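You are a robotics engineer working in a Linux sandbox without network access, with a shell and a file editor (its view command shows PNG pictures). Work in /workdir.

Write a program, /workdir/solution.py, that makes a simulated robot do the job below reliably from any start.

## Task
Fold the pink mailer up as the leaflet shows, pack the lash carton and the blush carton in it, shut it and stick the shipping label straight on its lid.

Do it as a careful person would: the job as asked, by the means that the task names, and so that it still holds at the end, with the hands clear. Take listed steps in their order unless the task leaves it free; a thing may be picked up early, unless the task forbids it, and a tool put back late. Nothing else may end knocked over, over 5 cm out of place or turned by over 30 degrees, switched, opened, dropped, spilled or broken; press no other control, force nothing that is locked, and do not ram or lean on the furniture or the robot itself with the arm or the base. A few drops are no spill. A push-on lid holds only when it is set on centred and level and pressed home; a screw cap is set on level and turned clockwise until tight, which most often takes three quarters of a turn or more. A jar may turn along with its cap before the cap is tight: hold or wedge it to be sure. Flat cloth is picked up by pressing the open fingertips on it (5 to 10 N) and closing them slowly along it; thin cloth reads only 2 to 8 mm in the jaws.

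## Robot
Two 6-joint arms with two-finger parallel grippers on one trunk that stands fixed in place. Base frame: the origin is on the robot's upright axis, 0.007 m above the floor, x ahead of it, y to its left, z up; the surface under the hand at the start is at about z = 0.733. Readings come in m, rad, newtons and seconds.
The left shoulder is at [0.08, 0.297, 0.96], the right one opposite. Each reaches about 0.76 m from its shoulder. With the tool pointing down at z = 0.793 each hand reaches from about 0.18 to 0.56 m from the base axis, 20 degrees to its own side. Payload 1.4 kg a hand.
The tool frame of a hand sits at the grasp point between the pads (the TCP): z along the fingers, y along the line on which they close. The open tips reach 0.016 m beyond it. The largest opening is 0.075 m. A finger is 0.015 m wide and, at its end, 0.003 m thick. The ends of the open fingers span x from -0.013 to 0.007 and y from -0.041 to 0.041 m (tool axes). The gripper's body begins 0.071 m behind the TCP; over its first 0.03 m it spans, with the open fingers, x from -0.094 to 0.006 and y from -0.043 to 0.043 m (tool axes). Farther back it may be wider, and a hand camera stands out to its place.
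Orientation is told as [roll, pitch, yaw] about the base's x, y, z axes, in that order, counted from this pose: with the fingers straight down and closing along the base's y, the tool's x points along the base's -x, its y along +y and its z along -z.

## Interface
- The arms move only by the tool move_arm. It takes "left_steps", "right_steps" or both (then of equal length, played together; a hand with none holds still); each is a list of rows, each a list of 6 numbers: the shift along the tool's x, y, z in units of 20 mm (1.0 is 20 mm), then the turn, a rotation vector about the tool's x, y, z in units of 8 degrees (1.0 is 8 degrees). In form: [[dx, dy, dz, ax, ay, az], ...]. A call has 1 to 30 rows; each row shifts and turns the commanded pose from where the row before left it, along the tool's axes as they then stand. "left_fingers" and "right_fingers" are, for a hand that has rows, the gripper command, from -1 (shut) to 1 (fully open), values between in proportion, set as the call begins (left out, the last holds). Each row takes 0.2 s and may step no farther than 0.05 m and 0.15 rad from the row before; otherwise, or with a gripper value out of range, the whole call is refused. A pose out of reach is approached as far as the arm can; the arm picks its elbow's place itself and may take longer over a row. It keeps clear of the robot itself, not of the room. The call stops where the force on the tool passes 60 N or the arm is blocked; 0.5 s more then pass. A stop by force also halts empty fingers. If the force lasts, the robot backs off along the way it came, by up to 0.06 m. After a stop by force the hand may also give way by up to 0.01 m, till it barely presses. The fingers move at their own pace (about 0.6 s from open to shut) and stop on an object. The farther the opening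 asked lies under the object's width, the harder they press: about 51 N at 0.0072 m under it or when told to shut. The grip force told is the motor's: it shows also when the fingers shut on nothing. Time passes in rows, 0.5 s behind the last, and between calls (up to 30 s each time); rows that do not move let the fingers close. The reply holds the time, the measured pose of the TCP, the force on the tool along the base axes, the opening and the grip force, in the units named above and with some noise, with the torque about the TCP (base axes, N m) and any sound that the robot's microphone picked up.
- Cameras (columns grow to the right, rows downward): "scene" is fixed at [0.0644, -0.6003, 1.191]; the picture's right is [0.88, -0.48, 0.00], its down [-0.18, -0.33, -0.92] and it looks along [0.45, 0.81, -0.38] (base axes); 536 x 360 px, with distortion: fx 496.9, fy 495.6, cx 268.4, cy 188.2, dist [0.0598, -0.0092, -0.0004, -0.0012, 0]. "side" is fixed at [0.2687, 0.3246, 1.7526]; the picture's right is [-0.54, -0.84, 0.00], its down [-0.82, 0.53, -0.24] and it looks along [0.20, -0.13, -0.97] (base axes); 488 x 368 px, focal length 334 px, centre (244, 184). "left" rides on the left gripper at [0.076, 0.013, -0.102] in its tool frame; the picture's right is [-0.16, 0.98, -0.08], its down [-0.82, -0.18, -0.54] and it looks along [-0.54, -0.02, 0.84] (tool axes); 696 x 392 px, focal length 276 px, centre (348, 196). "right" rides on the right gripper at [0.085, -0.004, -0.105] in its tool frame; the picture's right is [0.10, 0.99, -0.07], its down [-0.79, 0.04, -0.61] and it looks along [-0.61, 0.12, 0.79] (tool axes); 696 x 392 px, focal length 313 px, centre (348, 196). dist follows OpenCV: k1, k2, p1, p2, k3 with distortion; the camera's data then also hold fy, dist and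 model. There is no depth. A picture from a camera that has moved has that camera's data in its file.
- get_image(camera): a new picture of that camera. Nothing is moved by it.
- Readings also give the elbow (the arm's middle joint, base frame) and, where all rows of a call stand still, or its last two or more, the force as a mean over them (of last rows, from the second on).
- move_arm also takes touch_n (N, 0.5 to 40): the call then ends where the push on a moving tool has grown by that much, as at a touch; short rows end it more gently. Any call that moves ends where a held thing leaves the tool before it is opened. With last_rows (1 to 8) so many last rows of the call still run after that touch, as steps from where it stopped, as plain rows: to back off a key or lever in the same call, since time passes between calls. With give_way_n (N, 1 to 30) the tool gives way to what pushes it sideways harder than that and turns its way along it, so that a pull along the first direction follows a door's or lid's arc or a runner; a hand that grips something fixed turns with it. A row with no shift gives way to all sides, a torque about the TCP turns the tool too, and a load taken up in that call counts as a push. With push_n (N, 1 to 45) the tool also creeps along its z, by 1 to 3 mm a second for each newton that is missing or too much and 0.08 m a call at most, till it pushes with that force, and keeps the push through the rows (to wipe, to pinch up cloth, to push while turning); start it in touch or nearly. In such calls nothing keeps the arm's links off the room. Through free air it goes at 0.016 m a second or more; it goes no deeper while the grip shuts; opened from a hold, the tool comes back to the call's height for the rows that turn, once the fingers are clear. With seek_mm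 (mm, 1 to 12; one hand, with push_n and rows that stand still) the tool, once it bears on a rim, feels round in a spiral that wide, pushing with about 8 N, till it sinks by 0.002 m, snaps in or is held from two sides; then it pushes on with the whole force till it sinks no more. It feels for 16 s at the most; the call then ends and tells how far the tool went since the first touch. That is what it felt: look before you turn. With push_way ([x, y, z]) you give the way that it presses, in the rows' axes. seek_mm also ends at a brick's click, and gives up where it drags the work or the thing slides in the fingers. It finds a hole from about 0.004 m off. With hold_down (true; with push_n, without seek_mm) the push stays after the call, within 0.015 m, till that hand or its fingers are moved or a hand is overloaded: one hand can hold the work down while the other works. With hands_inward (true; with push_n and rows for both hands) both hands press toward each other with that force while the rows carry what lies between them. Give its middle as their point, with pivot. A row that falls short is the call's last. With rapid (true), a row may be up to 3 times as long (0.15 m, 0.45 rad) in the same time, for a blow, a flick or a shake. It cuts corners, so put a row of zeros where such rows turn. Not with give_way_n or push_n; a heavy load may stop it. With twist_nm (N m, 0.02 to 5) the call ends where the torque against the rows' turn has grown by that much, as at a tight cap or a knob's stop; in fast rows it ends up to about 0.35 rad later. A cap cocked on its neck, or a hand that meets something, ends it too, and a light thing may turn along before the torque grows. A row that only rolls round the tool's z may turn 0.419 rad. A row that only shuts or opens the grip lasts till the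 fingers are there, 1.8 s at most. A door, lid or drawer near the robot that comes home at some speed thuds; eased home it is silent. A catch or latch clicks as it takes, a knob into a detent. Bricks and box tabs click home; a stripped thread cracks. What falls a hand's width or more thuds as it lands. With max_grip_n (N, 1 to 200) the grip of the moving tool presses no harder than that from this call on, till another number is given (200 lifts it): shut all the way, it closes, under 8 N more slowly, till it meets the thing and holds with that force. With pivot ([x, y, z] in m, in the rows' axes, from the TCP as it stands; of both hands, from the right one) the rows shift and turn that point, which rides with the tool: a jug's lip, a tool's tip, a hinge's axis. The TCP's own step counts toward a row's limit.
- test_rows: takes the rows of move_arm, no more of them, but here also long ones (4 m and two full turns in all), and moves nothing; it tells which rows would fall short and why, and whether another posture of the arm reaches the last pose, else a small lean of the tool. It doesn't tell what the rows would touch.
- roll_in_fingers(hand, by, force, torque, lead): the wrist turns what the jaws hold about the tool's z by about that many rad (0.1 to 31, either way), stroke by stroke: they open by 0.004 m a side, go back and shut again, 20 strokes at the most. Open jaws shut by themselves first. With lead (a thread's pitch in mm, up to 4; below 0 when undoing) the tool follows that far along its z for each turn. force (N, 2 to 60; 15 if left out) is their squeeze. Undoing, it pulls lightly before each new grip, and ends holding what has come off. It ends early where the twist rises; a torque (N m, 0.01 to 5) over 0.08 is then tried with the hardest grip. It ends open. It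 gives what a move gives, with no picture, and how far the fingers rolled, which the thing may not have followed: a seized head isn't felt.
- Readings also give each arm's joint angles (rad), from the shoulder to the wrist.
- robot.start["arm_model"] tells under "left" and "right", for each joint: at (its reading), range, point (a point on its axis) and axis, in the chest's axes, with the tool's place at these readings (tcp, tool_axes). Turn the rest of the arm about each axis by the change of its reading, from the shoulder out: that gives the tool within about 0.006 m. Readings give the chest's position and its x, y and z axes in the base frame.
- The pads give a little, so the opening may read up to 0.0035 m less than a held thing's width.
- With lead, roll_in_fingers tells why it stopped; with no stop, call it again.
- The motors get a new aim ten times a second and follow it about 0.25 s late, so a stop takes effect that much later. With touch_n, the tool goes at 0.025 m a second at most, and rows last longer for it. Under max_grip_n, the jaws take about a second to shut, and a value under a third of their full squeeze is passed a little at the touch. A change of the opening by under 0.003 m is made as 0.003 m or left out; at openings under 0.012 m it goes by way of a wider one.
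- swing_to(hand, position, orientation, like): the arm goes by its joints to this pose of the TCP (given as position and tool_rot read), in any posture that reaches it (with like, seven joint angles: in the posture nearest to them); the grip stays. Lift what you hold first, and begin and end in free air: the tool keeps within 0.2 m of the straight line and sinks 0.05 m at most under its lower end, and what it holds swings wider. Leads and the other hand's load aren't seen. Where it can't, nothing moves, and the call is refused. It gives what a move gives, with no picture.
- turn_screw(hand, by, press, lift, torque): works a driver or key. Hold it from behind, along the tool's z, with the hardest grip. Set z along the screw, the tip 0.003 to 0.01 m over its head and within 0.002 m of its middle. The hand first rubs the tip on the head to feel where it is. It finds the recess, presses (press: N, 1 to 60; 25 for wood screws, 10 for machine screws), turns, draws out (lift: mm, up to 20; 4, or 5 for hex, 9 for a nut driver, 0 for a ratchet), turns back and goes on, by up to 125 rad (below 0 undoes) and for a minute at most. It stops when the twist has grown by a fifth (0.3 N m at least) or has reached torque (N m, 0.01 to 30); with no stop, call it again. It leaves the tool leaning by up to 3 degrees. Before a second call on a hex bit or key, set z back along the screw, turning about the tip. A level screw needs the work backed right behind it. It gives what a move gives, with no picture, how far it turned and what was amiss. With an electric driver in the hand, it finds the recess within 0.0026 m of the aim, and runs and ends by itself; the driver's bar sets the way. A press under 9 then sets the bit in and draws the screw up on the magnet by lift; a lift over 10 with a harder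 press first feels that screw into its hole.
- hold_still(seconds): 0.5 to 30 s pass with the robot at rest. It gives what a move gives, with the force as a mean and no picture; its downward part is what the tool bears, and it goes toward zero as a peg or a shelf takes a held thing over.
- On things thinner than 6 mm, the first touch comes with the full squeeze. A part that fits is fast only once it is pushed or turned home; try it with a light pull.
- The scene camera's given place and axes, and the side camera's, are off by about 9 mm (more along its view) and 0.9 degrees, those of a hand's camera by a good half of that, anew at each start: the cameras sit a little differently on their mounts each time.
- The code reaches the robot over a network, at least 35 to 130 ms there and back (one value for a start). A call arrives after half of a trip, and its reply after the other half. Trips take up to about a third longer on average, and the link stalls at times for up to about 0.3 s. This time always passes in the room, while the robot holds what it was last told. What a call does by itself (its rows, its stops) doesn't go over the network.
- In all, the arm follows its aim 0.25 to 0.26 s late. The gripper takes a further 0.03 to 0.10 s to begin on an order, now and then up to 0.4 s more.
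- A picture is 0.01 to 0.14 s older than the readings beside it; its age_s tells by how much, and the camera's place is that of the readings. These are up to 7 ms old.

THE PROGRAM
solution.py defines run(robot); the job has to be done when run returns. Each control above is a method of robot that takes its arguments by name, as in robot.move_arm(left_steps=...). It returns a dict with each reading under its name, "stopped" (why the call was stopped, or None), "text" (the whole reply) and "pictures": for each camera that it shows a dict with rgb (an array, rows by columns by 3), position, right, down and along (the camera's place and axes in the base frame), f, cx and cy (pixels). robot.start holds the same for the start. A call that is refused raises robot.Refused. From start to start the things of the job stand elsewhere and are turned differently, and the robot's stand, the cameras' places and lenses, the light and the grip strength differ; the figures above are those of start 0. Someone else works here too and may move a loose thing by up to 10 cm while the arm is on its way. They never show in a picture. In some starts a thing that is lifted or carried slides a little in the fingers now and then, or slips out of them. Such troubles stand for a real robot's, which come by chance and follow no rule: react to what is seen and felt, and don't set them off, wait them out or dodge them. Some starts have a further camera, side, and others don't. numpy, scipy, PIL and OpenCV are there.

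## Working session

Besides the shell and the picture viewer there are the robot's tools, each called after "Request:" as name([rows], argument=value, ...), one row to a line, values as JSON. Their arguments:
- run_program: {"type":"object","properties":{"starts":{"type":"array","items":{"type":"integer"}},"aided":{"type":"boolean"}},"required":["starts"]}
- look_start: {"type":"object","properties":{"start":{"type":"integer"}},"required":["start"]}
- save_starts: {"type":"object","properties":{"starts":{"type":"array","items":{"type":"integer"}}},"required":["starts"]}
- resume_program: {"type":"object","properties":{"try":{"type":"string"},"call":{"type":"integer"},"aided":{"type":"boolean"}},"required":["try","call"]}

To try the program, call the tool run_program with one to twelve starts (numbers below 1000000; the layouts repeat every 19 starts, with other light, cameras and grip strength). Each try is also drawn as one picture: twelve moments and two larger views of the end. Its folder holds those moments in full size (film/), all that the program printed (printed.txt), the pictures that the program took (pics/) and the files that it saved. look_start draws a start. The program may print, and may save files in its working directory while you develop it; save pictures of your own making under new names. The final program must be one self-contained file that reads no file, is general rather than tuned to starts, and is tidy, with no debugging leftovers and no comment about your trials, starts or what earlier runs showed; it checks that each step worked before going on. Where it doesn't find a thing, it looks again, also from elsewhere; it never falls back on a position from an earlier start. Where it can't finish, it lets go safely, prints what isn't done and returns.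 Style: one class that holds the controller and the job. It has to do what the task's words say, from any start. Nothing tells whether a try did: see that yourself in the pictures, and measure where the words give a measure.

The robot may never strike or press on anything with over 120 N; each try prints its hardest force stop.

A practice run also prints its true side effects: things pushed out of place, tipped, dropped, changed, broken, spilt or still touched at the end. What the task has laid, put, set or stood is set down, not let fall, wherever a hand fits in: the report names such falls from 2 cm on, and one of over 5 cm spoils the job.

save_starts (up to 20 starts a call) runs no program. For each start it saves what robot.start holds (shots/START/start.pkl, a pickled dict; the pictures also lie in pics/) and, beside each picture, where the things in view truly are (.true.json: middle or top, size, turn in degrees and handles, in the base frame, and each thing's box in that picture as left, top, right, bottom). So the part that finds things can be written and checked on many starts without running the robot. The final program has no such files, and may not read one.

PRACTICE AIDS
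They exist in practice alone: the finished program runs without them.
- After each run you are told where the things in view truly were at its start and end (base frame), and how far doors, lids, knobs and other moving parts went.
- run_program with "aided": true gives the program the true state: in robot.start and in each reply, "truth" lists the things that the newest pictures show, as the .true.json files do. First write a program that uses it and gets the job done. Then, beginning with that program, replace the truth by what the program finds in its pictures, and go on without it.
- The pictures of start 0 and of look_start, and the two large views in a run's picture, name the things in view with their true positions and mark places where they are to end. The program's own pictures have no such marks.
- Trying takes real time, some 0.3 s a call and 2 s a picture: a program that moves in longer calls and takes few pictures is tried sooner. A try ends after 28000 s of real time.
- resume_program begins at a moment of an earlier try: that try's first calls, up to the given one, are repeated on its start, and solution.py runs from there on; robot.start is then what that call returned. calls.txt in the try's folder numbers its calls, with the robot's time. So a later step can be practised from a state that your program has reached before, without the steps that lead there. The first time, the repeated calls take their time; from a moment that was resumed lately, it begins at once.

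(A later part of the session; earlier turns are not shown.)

```bash
cd /workdir && cat dev/devlib.py; for f in b.sh build.sh last.sh m.sh g.sh mont.py; do echo "--- $f"; cat $f; done; ls runs/086_start96 runs/086_start96/pics
```

```text
# ======================= development only =======================
import pickle, time, os, sys, traceback
np.set_printoptions(precision=1,suppress=True,linewidth=220)
_f=None; _p=print
def dprint(*a,**k):
    global _f
    if not os.path.basename(os.getcwd())[:3].isdigit(): return _p(*a,**k)
    if _f is None: _f=open('out.txt','w')
    _p(*a,**k,file=_f,flush=True)
class Rec:
    def __init__(s,robot):
        s.rep=None; s.opt={}; s.r=robot; s.start=robot.start; s.Refused=robot.Refused; s.log=[('start',{},robot.start,None)]; s.job=None; s.n=0; s.T={}; s.upd(robot.start)
    def upd(s,r):
        s.fresh={t['name']:t for t in r.get('truth') or []}; s.T.update(s.fresh)
    def __getattr__(s,name):
        def f(**k):
            r=getattr(s.r,name)(**k); s.n+=1; s.upd(r); q=dict(r); q['n']=s.n
            if q.get('pictures') and not s.rep: q['pictures']={c:{**p,'rgb':cv2.imencode('.png',p['rgb'])[1]} for c,p in q['pictures'].items()}
            s.log.append((name,k,q,pickle.dumps({a:getattr(s.job,a,None) for a in('aim','goal','box','angles')}) if s.job else None))
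            e=[l for l in r['text'].split('\n') if l and not l.startswith(('left_','right_','chest','time','taken')) and 'joints allow' not in l]
            if e and name!='test_rows': dprint('   !',s.n,r.get('time'),e)
            return r
        return f
    def save(s): pickle.dump(s.log,open('log.pkl','wb'))
TRUE_NAME={k:'pink mailer '+{'front':'front wall','back':'back wall','tuck':'tuck flap'}.get(k,k).replace('outer','outer wall').replace('inner','inner wall').replace('top','wall top').replace('wing','lid wing') for k in PANELS if k!='floor'}
def true_angles(T): return {k:T[n]['now'] for k,n in TRUE_NAME.items() if n in T}
BENT={}
def bent(j,h,g):
    a=np.linalg.norm(to_rotvec(g[:3,:3]))/DEG
    if a>2: BENT[h[0]]=max(BENT.get(h[0],0),round(a))
def snap(j,*a,**k):
    if j.robot.rep: j.robot.rep.snap(*a,**k)
def short(n): return ''.join(w[0] for w in n.split()[2:])
def true_box(T):
    m=T['pink mailer']; y=m['yaw']*DEG
    for n in('outer wall',):
        a,b=T.get('pink mailer right '+n),T.get('pink mailer left '+n)
        if a and b and 'pivot' in a: d=np.array(a['pivot'])-b['pivot']; y=np.arctan2(d[1],d[0])
    return level_pose(*(np.array(m['centre'])*1e3-[0,0,1.35]),y)
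def status(j,tag='',*hands):
    R=j.robot; s=f'[{R.n} {j.reading["time"]}] {tag}'
    for h in hands: s+=f' {h[0]}{carry(invert(j.box),j.tip(h)[:3,3]).round()} F{(j.box[:3,:3].T@j.force(h)).round()} w{j.opening(h):.1f}'
    if 'pink mailer' in R.fresh and j.box is not None:
        d=invert(j.box)@getattr(j,'gauge',BASE)@true_box(R.fresh); s+=f' box{d[:3,3].round()} {yaw_of(d)/DEG:.0f}'+(f' tilt{R.fresh["pink mailer"]["tilt"]}' if R.fresh["pink mailer"]["tilt"] else '')
    s+=' '+' '.join(f"{short(n)}={t['now']:.0f}" for n,t in sorted(R.fresh.items()) if 'now' in t and abs(t['now'])>2.5)
    if BENT: s+=f' BENT{BENT}'; BENT.clear()
    if R.rep: s+=' | '+' '.join(f'{k}:{f:.0f}'.replace(' ','_') for k,f in R.rep.touch.items() if f>.3); R.rep.touch={}
    dprint(s.replace('.  ',' ').replace('. ',' ').replace('.]',']').replace('  ',' '))
def keep(j,tag):
    d={k:v for k,v in j.__dict__.items() if k not in('robot',)}; d['reading']={k:v for k,v in d['reading'].items() if k!='pictures'}
    if j.robot.rep: return j.robot.opt.get('nokeep') or pickle.dump((j.robot.rep.state(),d),open(f'/workdir/st/{tag}.pkl','wb'))
    pickle.dump((j.robot.n,tag,d),open(f'state_{j.robot.n}_{tag}.pkl','wb')); dprint('== state',j.robot.n,tag)
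def make_job(robot):
    """fresh job, or the kept state that matches a resumed moment"""
    import glob
    R=Rec(robot)
    if robot.start.get('time',1)==0: j=MailerJob(R); R.job=j; return j,None
    st=robot.start; late=st['text'].startswith('taken')
    if late: st=robot.hold_still(seconds=.5)
    for f in sorted(glob.glob('/workdir/runs/*/state_*.pkl'),reverse=True):
        n,tag,d=pickle.load(open(f,'rb')); r=d['reading']
        if f.split('/')[-2].split('_')[1]==os.getcwd().split('_')[-1] and abs(r['time']-st['time'])<.25+3*late and all(np.abs(np.array(r[k])-st[k]).max()<.003 for k in('left_position','right_position')):
            j=MailerJob.__new__(MailerJob); j.__dict__.update(d); upgrade(j); j.robot=R; j.reading=st; R.job=j; R.n=n; dprint('resumed',f); return j,tag
    raise Exception('no state '+str({k:v for k,v in st.items() if k in ('time','left_position','right_position')}))
def rpy(r,p,y): return Rotation.from_euler('xyz',[r,p,y],degrees=True).as_matrix()@DOWN
def run(robot):
    j,tag=make_job(robot)
    try: experiment(j,tag)
    except Exception: dprint(' <'.join(f'{f.name}:{f.lineno}' for f in traceback.extract_tb(sys.exc_info()[2])[:0:-1]),repr(sys.exc_info()[1])[:150])
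    finally: j.robot.save()
def replay(run):
    """job (from the run's or its parent's kept state) and its views"""
    import glob
    L=pickle.load(open(run+'/log.pkl','rb')); fs=sorted(glob.glob(run+'/state_*.pkl'),key=lambda f:int(f.split('state_')[1].split('_')[0]))
    first=open(run+'/out.txt').readline()
    if first.startswith('resumed'): fs=[first.split()[1]]
    j=MailerJob.__new__(MailerJob); j.__dict__.update(pickle.load(open(fs[0],'rb'))[2]); V=[]; T={}
    for name,k,r,st in L:
        if 'left_position' in r: j.reading=r
        if st: j.__dict__.update(pickle.loads(st))
        fresh={t['name']:t for t in r.get('truth') or []}; T={**T,**fresh}
        if name=='get_image':
            c=k['camera']; v=dict(r['pictures'][c],name=c,n=r['n'],T=T,fresh=fresh,reading=j.reading,box=j.box,angles=getattr(j,'angles',None)); v['rgb']=cv2.imdecode(v['rgb'],1)
            if c in SIDE: v.update(joints=j.read_joints(c),eye=j.tool(c)@j.mount[c])
            else: v['eye']=j.fixed_eye[c]
            V.append(v)
    return j,V,L
def dirn(lean,az): return np.array([np.sin(lean*DEG)*np.cos(az*DEG),np.sin(lean*DEG)*np.sin(az*DEG),-np.cos(lean*DEG)])
def upgrade(j):
    if not hasattr(j,'load'): j.load={h:SLACK for h in SIDE}; j.goal={h:(g[0],SLACK) for h,g in j.goal.items()}
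def contacts(j):
    import mujoco
    r=j.robot.rep; f=np.zeros(6); o=[]
    for i in range(r.d.ncon):
        mujoco.mj_contactForce(r.m,r.d,i,f); a,b=sorted(r.gn[x] for x in r.d.contact.geom[i])
        if f[0]>.2 and a[1]!='.': o.append(f'{a}/{b}{carry(invert(j.box),r.d.contact.pos[i]*1e3).round()}{j.box[:3,:3].T@r.d.contact.frame[i].reshape(3,3).T@f[:3]}')
    dprint('      ',*o)
--- b.sh
#!/bin/bash
# b.sh K : dev build that runs K steps
cd /workdir; K=$1 ./build.sh dev/e10.py dev/chain.py
--- build.sh
#!/bin/bash
# build.sh exp.py : dev build ; build.sh : final
cd /workdir
if [ -n "$1" ]; then cat src/[a-y]_*.py dev/devlib.py $@ > solution.py; echo "K=${K:-99}" >> solution.py; cat src/[a-y]_*.py dev/devlib.py > lib.py; else cat src/*.py > solution.py; fi
python3 -m py_compile solution.py
--- last.sh
#!/bin/bash
cd /workdir; n=$(ls runs | tail -1 | cut -d_ -f1); for d in runs/${n}_*; do echo "## $d"; cat $d/out.txt; done; date
--- m.sh
#!/bin/bash
cd /workdir; ./build.sh dev/e10.py dev/chain.py && python3 rep.py "$@" | sed 's/[LR].tip>floor:[12].//; s/box. *-*0 -*0 -*0. -*0//' | cut -c1-230
--- g.sh
#!/bin/bash
# terse filter for tray-stage logs
grep -v "\] seen" | sed -E 's/ bw=[89]. fw=[89].//; s/ [lr][bf]e=(8[5-9]|9[0-4])//g; s/ (r|l)(iw|ow|wt)=(8[7-9]|9[0-3])//g; s/[LR]\.(tip|pad)>(left|right|front|back|lid|floor|tuck)[a-z_]*:[0-9]+ ?//g' | cut -c1-190
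--- mont.py
import sys,cv2,numpy as np,glob
# usage: mont.py out cols width files...
def mont(out,cols,w,files,labels=None):
    ims=[]
    for i,f in enumerate(files):
        im=cv2.imread(f) if isinstance(f,str) else f
        s=w/im.shape[1]; im=cv2.resize(im,None,fx=s,fy=s,interpolation=cv2.INTER_AREA if s<1 else cv2.INTER_CUBIC)
        im=im[:,:w].copy()
        t=labels[i] if labels else (f.split('/')[-1] if isinstance(f,str) else str(i))
        cv2.putText(im,t,(3,14),0,0.45,(0,0,0),3); cv2.putText(im,t,(3,14),0,0.45,(0,255,255),1); ims.append(im)
    rows=[]
    for i in range(0,len(ims),cols):
        r=ims[i:i+cols]; h=max(x.shape[0] for x in r); R=np.zeros((h,w*cols,3),np.uint8)
        for j,x in enumerate(r): R[:x.shape[0],j*w:j*w+x.shape[1]]=x
        rows.append(R)
    cv2.imwrite(out,np.vstack(rows))
if __name__=='__main__': mont(sys.argv[1],int(sys.argv[2]),int(sys.argv[3]),sys.argv[4:])
runs/086_start96:
calls.txt
film
film.png
log.pkl
out.txt
pics
printed.txt
solution.py
state_22_cal.pkl
state_39_seen.pkl

runs/086_start96/pics:
000_left.json
000_left.png
000_right.json
000_right.png
000_scene.json
000_scene.png
000_side.json
000_side.png
001_scene.json
001_scene.png
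003_left.json
003_left.png
004_right.json
004_right.png
006_left.json
006_left.png
007_right.json
007_right.png
010_left.json
010_left.png
011_right.json
011_right.png
013_left.json
013_left.png
014_right.json
014_right.png
017_left.json
017_left.png
018_right.json
018_right.png
020_left.json
020_left.png
021_right.json
021_right.png
024_left.json
024_left.png
025_right.json
025_right.png
027_left.json
027_left.png
028_right.json
028_right.png
031_left.json
031_left.png
032_right.json
032_right.png
033_scene.json
033_scene.png
034_side.json
034_side.png
036_left.json
036_left.png
037_right.json
037_right.png
040_left.json
040_left.png
041_right.json
041_right.png
044_left.json
044_left.png
045_right.json
045_right.png
```

```bash
cd /workdir && for s in 96 101; do ls runs/086_start$s/pics/*.png | tail -14 > /tmp/l_$s; python3 mont.py v/p$s.png 4 480 $(cat /tmp/l_$s); done; cat runs/086_start96/out.txt; cat runs/086_start101/out.txt
```

```text
[5, 7] 24.527635558615536 [-1.5 -3.  -1.4]
== state 22 cal
[23 24.4] round box[ 0 -0 0] 0 
[26 26.6] round box[ 0 -0 0] 0 
[31 29.2] round box[ 0 -0 0] 0 
lash (18, np.float64(-18.950000000000003)) 25.0
blush (18, np.float64(8.0)) 25.0
== state 39 seen
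[7, 7] 26.10838727823319 [11.1 -0.8 -3.9]
== state 22 cal
[23 25.6] round box[0 0 0] -0 
[26 27.7] round box[0 0 0] -0 
[31 30.3] round box[0 0 0] -0 
lash (18, np.float64(-21.150000000000002)) 25.0
blush (48, np.float64(8.0)) -32.535976422256
== state 39 seen
```

View /workdir/v/p96.png

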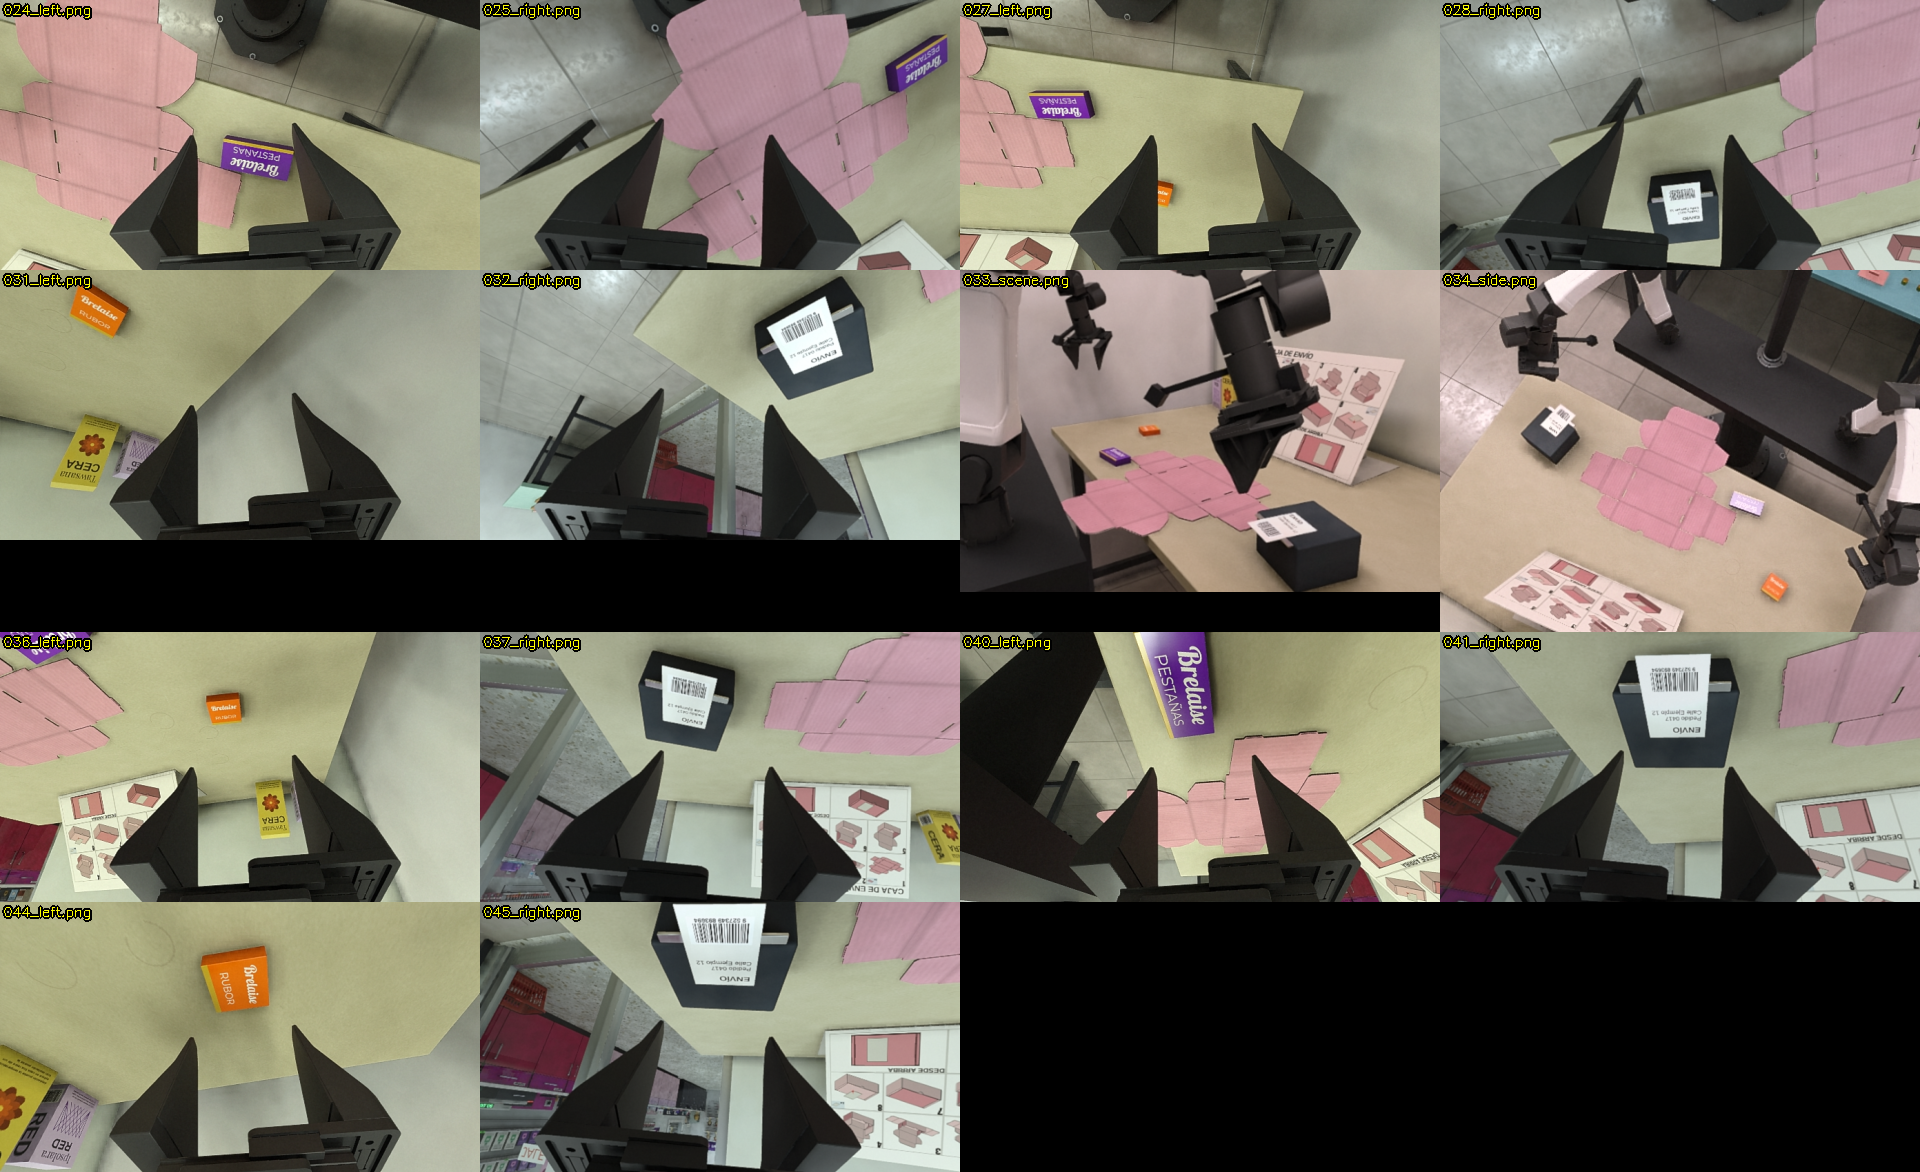

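View /workdir/v/p101.png

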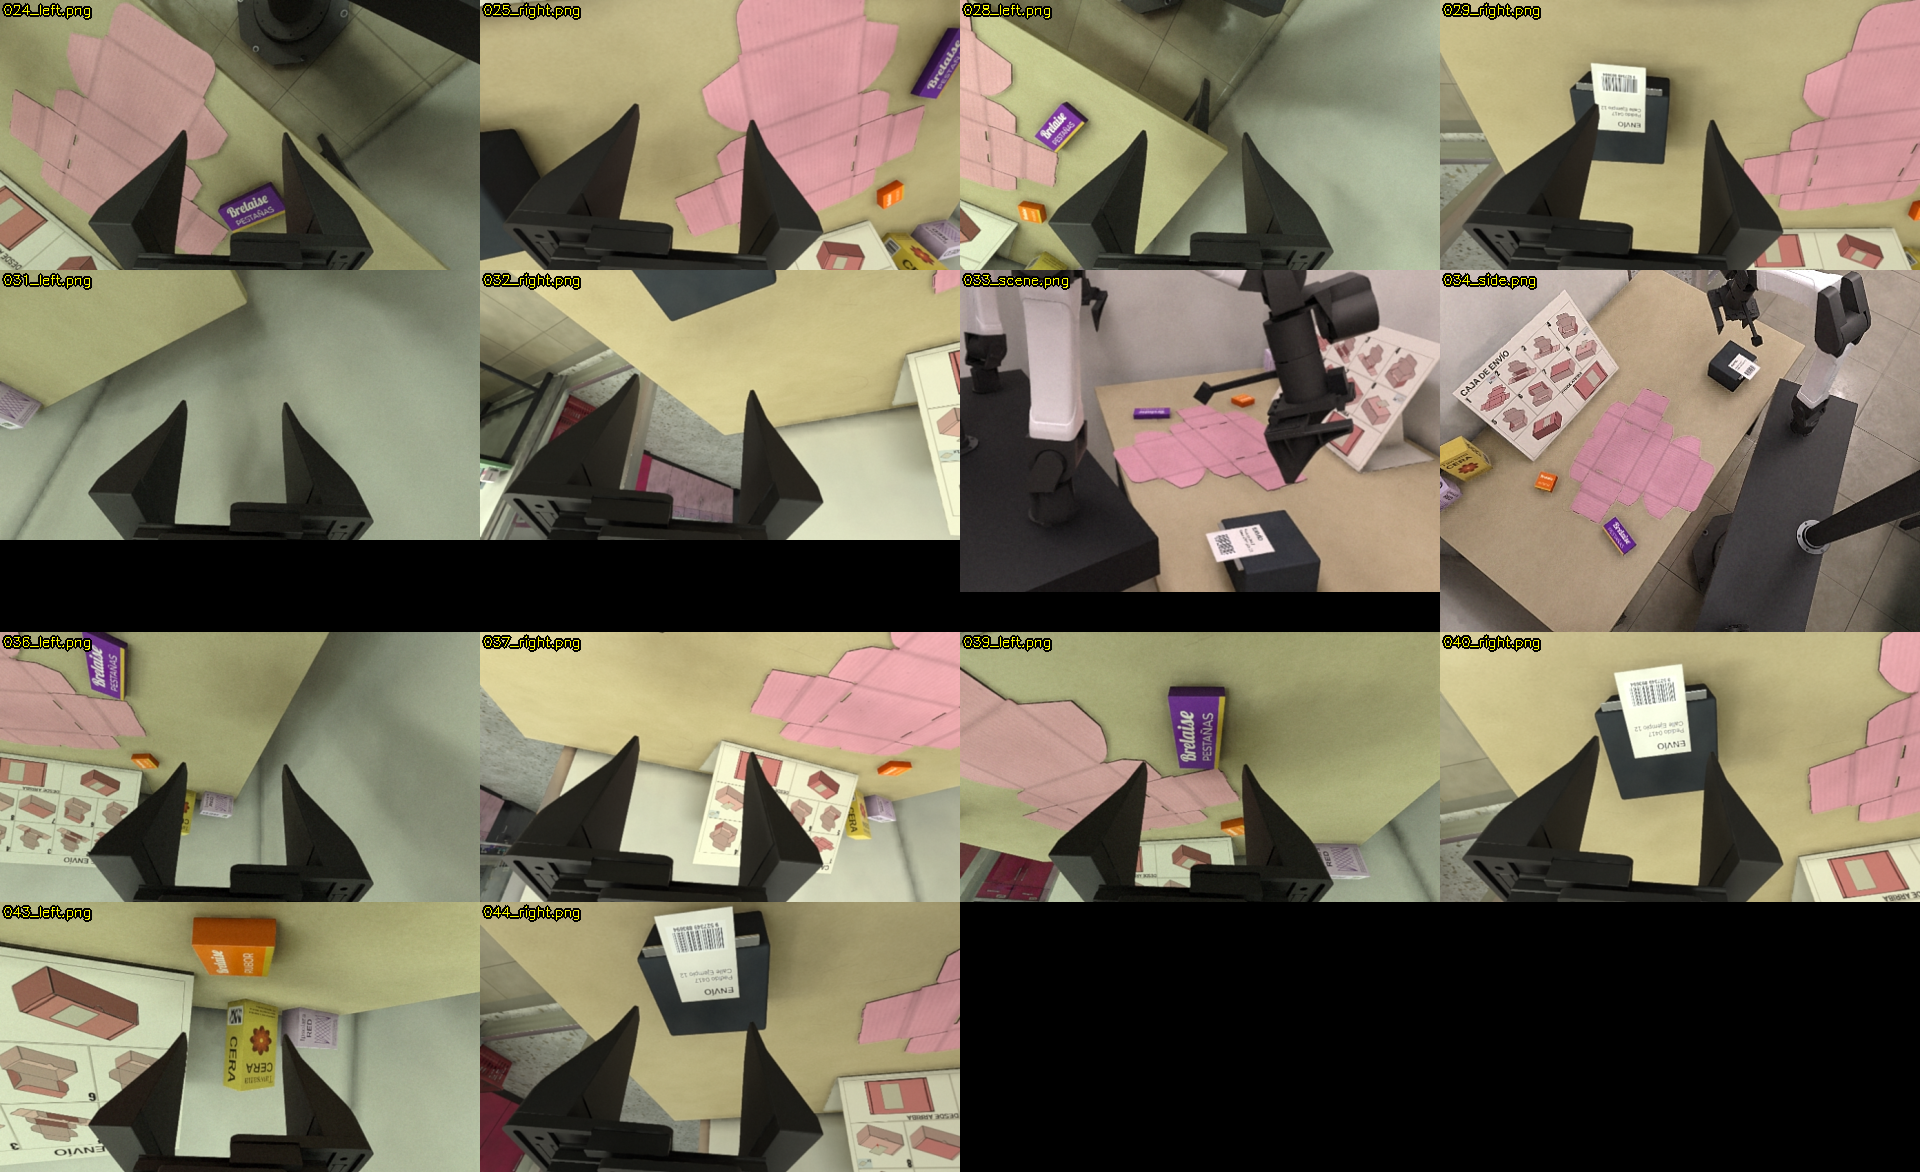

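```bash
cd /workdir && cat > t40.py <<'E'
from lib import *
import glob,mont
ims=[]
for run in sorted(glob.glob('runs/086_*')):
    j,V,L=replay(run); acc=0; cnt=0; accy=0
    pts,ways=along_edges(np.c_[OUTLINE,np.zeros(len(OUTLINE))],10); ring=carry(j.box,pts+12*np.cross(ways,[0,0,1]))
    for h in SIDE:
        vs=[v for v in V if v['name']==h][:-2]
        cols=[]
        for v in vs:
            p,d=project(v,ring); c=sample(v['rgb'],p[None])[0][in_view(v,p,d)]; cols+=list(c[c.max(1)>90])
        ref=np.median(np.log(np.array(cols)+12.)-np.log(np.array(cols)+12.).mean(1,keepdims=True),0)
        for v in vs:
            im,seen=j.top_view(v,v['rgb'],j.table); seen&=im.max(2)>75
            lg=np.log(im+12.)-ref; acc=acc+lg*seen[...,None]; cnt=cnt+seen
    m=acc/np.maximum(cnt,1)[...,None]; ch=m-m.mean(2,keepdims=True)
    o=np.uint8(np.clip(np.exp(m.mean(2,keepdims=True)+2*ch),0,255))[::-1,::-1,::-1]
    ims.append(np.ascontiguousarray(o))
mont.mont('v/a.png',4,400,ims,[r[-3:] for r in sorted(glob.glob('runs/086_*'))])
E
python3 t40.py; python3 t34.py
```

```text
0 mailer (448  125 dir  -26) label ( 472 -224  -63) lash ( 499  513  -24) blush ( 406  391  -83) []
1 mailer (480  -71 dir -172) label ( 455 -429  -96) lash ( 362  160  -79) blush ( 524  339   86) []
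2 mailer (403   31 dir  -55) label ( 435 -270 -135) lash ( 534  415  149) blush ( 425  345  123) []
3 mailer (447   91 dir   29) label ( 482 -341  -98) lash ( 367  349  -21) blush ( 655  348   36) []
4 mailer (383   61 dir   29) label ( 520 -219 -123) lash ( 612  335 -119) blush ( 444  355 -107) []
5 mailer (424   62 dir -136) label ( 467 -303  -67) lash ( 475  383    7) blush ( 636  342 -109) []
6 mailer (543  -74 dir  175) label ( 279 -461 -108) lash ( 442  169  150) blush ( 713  104 -174) []
7 mailer (438   67 dir  -30) label ( 464 -270  -65) lash ( 371  334   91) blush ( 466  375 -131) []
8 mailer (439   29 dir   23) label ( 562 -421  -58) lash ( 352  321   -5) blush ( 463  280   39) []
9 mailer (439   37 dir    0) label ( 562 -211 -124) lash ( 579  375  176) blush ( 628  262 -131) []
10 mailer (301  164 dir  -18) label ( 512 -244  -78) lash ( 575  371   18) blush ( 356  461 -146) []
11 mailer (342  224 dir  -13) label ( 499 -273  -63) lash ( 593  473   39) blush ( 294  443   48) []
12 mailer (431  -52 dir  -14) label ( 515 -459 -136) lash ( 590  329 -130) blush ( 572  235   -6) []
13 mailer (391  144 dir  -37) label ( 560 -177  -73) lash ( 451  528  107) blush ( 397  434  -50) []
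14 mailer (401   72 dir   13) label ( 524 -240  -49) lash ( 481  360 -154) blush ( 652  398  136) []
15 mailer (354   31 dir    1) label ( 498 -210  -74) lash ( 266  363  163) blush ( 383  398  -34) []
16 mailer (403   27 dir   18) label ( 575 -238  -74) lash ( 348  333   87) blush ( 651  378  -75) []
17 mailer (446   31 dir  -38) label ( 576 -304 -112) lash ( 711  212  154) blush ( 557  375 -151) []
18 mailer (401 -124 dir   -9) label ( 446 -536  -91) lash ( 479  153   37) blush ( 557  270  -18) []
```

View /workdir/v/a.png

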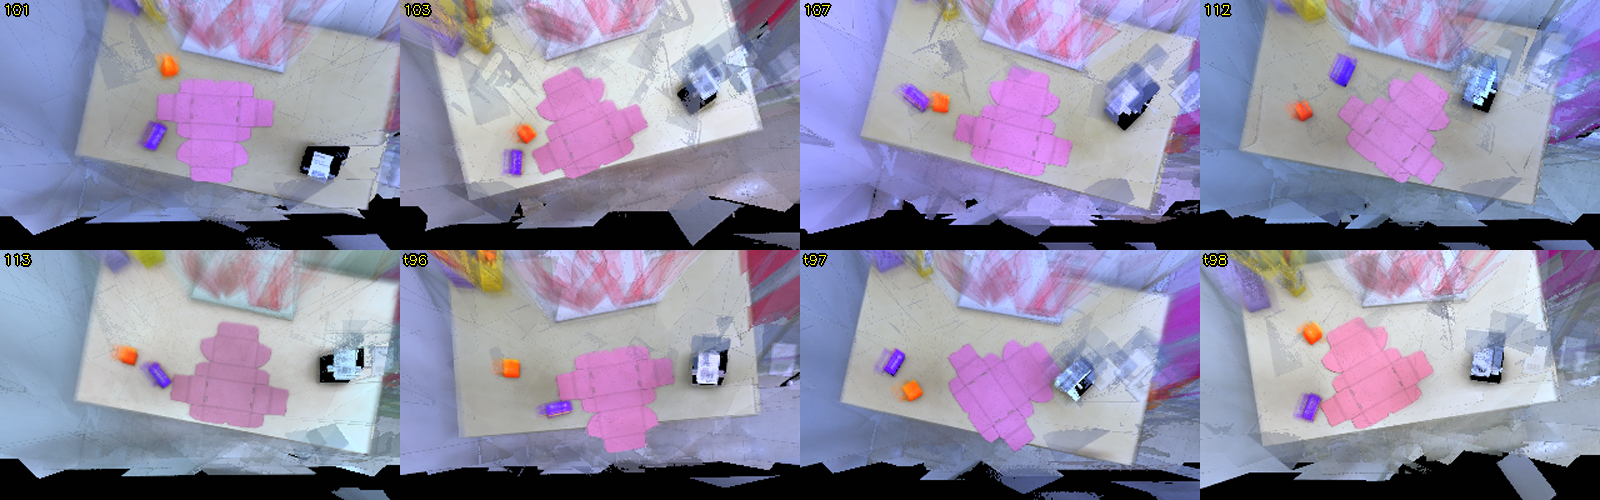

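```bash
cd /workdir && cat > t41.py <<'E'
from lib import *
import glob,json
np.set_printoptions(precision=2)
for run in sorted(glob.glob('runs/086_*')):
    j,V,L=replay(run)
    pts,ways=along_edges(np.c_[OUTLINE,np.zeros(len(OUTLINE))],10); ring=carry(j.box,pts+12*np.cross(ways,[0,0,1])); inn=carry(j.box,pts-12*np.cross(ways,[0,0,1]))
    T=V[-1]['T']; print(run[-3:],'label',np.array(T['shipping label']['size'])*1e3,round((T['shipping label']['centre'][2]-T['pink mailer']['centre'][2])*1e3+1.35,1),T['shipping label']['tilt'],T.get('label feeder',{}).get('size'))
    for h in ('left','right','scene'):
        vs=[v for v in V if v['name']==h]
        def col(f):
            cols=[np.zeros((0,3))]
            for v in vs:
                p,d=project(v,f(v)); c=sample(v['rgb'],p[None])[0][in_view(v,p,d)]; cols.append(c[c.max(1)>70])
            c=np.log(np.concatenate(cols)+12.); return np.median(np.c_[c[:,0]-c[:,1],c[:,2]-c[:,1],c[:,1]],0) if len(c) else np.zeros(3)
        def thing(n):
            def f(v):
                t=v['T'].get(n) or T[n]; F=j.gauge@level_pose(*np.array(t['centre'])*1e3,t['yaw']*DEG); s=np.array(t['size'])*1e3
                return carry(F,np.array([(x,y,.5) for x in np.linspace(-.4,.4,7) for y in np.linspace(-.4,.4,7)])*s)
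            return f
        t=col(lambda v:ring)
        print('  ',h[0],'table',t[:2],round(np.exp(t[2])-12),'pink',col(lambda v:inn)-t,*[f'{n[:4]} {col(thing(n))-t}' for n in('lash carton','blush carton','shipping label')])
E
python3 t41.py
```

```text
101 label [60. 85.  0.] 74.3 0 [0.12, 0.118, 0.075]
   l table [ 0.01 -0.3 ] 162 pink [ 0.21  0.24 -0.05] lash [ 0.3   0.67 -0.67] blus [ 0.35 -0.47 -0.12] ship [-0.06  0.2   0.29]
   r table [ 0.06 -0.31] 170 pink [ 0.25  0.32 -0.07] lash [ 0.2   0.6  -0.51] blus [ 0.38 -0.37 -0.1 ] ship [-0.08  0.21  0.28]
   s table [ 0.15 -0.16] 152 pink [ 0.2   0.25 -0.05] lash [ 0.23  0.62 -0.44] blus [ 0.4  -0.44 -0.16] ship [-0.08  0.17  0.36]
103 label [60. 85.  0.] 74.4 0 [0.12, 0.118, 0.075]
   l table [-0.02 -0.14] 216 pink [ 0.23  0.19 -0.31] lash [ 0.47  0.86 -1.18] blus [ 0.61 -0.54 -0.59] ship [-0.03  0.14  0.09]
   r table [ 0.12 -0.17] 210 pink [ 0.23  0.21 -0.3 ] lash [ 0.2   0.49 -0.54] blus [ 0.39 -0.19 -0.4 ] ship [-0.05  0.15  0.02]
   s table [ 0.03 -0.13] 172 pink [ 0.2   0.17 -0.29] lash [ 0.19  0.41 -0.52] blus [ 0.41 -0.23 -0.35] ship [-0.07  0.1   0.13]
107 label [60. 85.  0.] 75.3 0 [0.12, 0.118, 0.075]
   l table [ 0.05 -0.23] 182 pink [ 0.25  0.29 -0.12] lash [ 0.51  1.05 -0.92] blus [ 0.49 -0.59 -0.28] ship [-0.04  0.24  0.25]
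   r table [ 0.02 -0.3 ] 187 pink [ 0.24  0.27 -0.12] lash [ 0.16  0.46 -0.3 ] blus [ 0.29 -0.11 -0.16] ship [-0.03  0.25  0.24]
   s table [ 0.02 -0.25] 181 pink [ 0.23  0.27 -0.1 ] lash [0.03 0.05 0.03] blus [ 0.3   0.25 -0.52] ship [-0.05  0.23  0.26]
112 label [60. 85.  0.] 74.3 0 [0.12, 0.118, 0.075]
   l table [ 0.02 -0.23] 161 pink [ 0.19  0.2  -0.03] lash [ 0.16  0.58 -0.47] blus [ 0.52 -0.38 -0.33] ship [-0.07  0.21  0.34]
   r table [ 0.16 -0.24] 162 pink [ 0.21  0.25 -0.03] lash [ 0.12  0.52 -0.37] blus [ 0.37 -0.07 -0.22] ship [-0.15  0.22  0.4 ]
   s table [ 0.14 -0.19] 150 pink [ 0.14  0.15 -0.01] lash [ 0.01  0.17 -0.05] blus [ 0.1  -0.1  -0.01] ship [-0.13  0.16  0.43]
113 label [60. 85.  0.] 74.4 0 [0.12, 0.118, 0.075]
   l table [ 0.13 -0.13] 192 pink [ 0.16  0.11 -0.27] lash [ 0.25  0.61 -0.85] blus [ 0.38 -0.66 -0.36] ship [-0.1   0.12  0.05]
   r table [ 0.17 -0.12] 178 pink [ 0.16  0.14 -0.28] lash [ 0.15  0.48 -0.68] blus [ 0.29 -0.18 -0.31] ship [-0.11  0.08  0.15]
   s table [ 0.21 -0.08] 172 pink [ 0.16  0.12 -0.27] lash [ 0.21  0.5  -0.65] blus [ 0.33 -0.3  -0.31] ship [-0.11  0.08  0.11]
t96 label [60. 85.  0.] 75.3 0 [0.12, 0.118, 0.075]
   l table [ 0.   -0.23] 180 pink [ 0.25  0.19 -0.1 ] lash [ 0.39  0.79 -0.75] blus [ 0.59 -1.15 -0.35] ship [-0.01  0.21  0.28]
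   r table [-0.03 -0.15] 160 pink [ 0.24  0.22 -0.1 ] lash [ 0.24  0.6  -0.48] blus [ 0.27 -0.16 -0.19] ship [-0.02  0.15  0.34]
   s table [0.33 0.03] 138 pink [ 0.01  0.02 -0.02] lash [ 0.03  0.2  -0.38] blus [ 0.28 -0.57 -0.25] ship [-0.27 -0.03  0.44]
t97 label [60. 85.  0.] 75.4 0 [0.12, 0.118, 0.075]
   l table [ 0.1  -0.25] 180 pink [ 0.25  0.28 -0.2 ] lash [ 0.52  0.98 -0.99] blus [ 0.59 -0.96 -0.43] ship [-0.07  0.2   0.2 ]
   r table [ 0.16 -0.14] 168 pink [ 0.21  0.25 -0.2 ] lash [ 0.13  0.41 -0.38] blus [ 0.34 -0.27 -0.28] ship [-0.09  0.15  0.3 ]
   s table [0.32 0.03] 147 pink [ 0.01  0.01 -0.03] lash [-0.17 -0.08 -0.23] blus [ 0.43 -1.19 -0.78] ship [-0.31 -0.05  0.51]
t98 label [60. 85.  0.] 74.4 0 [0.12, 0.118, 0.075]
   l table [ 0.08 -0.14] 206 pink [ 0.24  0.12 -0.22] lash [ 0.43  0.83 -1.07] blus [ 0.53 -0.78 -0.48] ship [-0.07  0.13  0.11]
   r table [ 0.05 -0.2 ] 204 pink [ 0.23  0.11 -0.2 ] lash [ 0.28  0.56 -0.74] blus [ 0.29 -0.23 -0.23] ship [-0.05  0.13  0.05]
   s table [ 0.1  -0.14] 144 pink [ 0.15  0.08 -0.03] lash [ 0.22  0.07 -0.33] blus [ 0.09 -0.01  0.05] ship [-0.02 -0.01  0.09]
```

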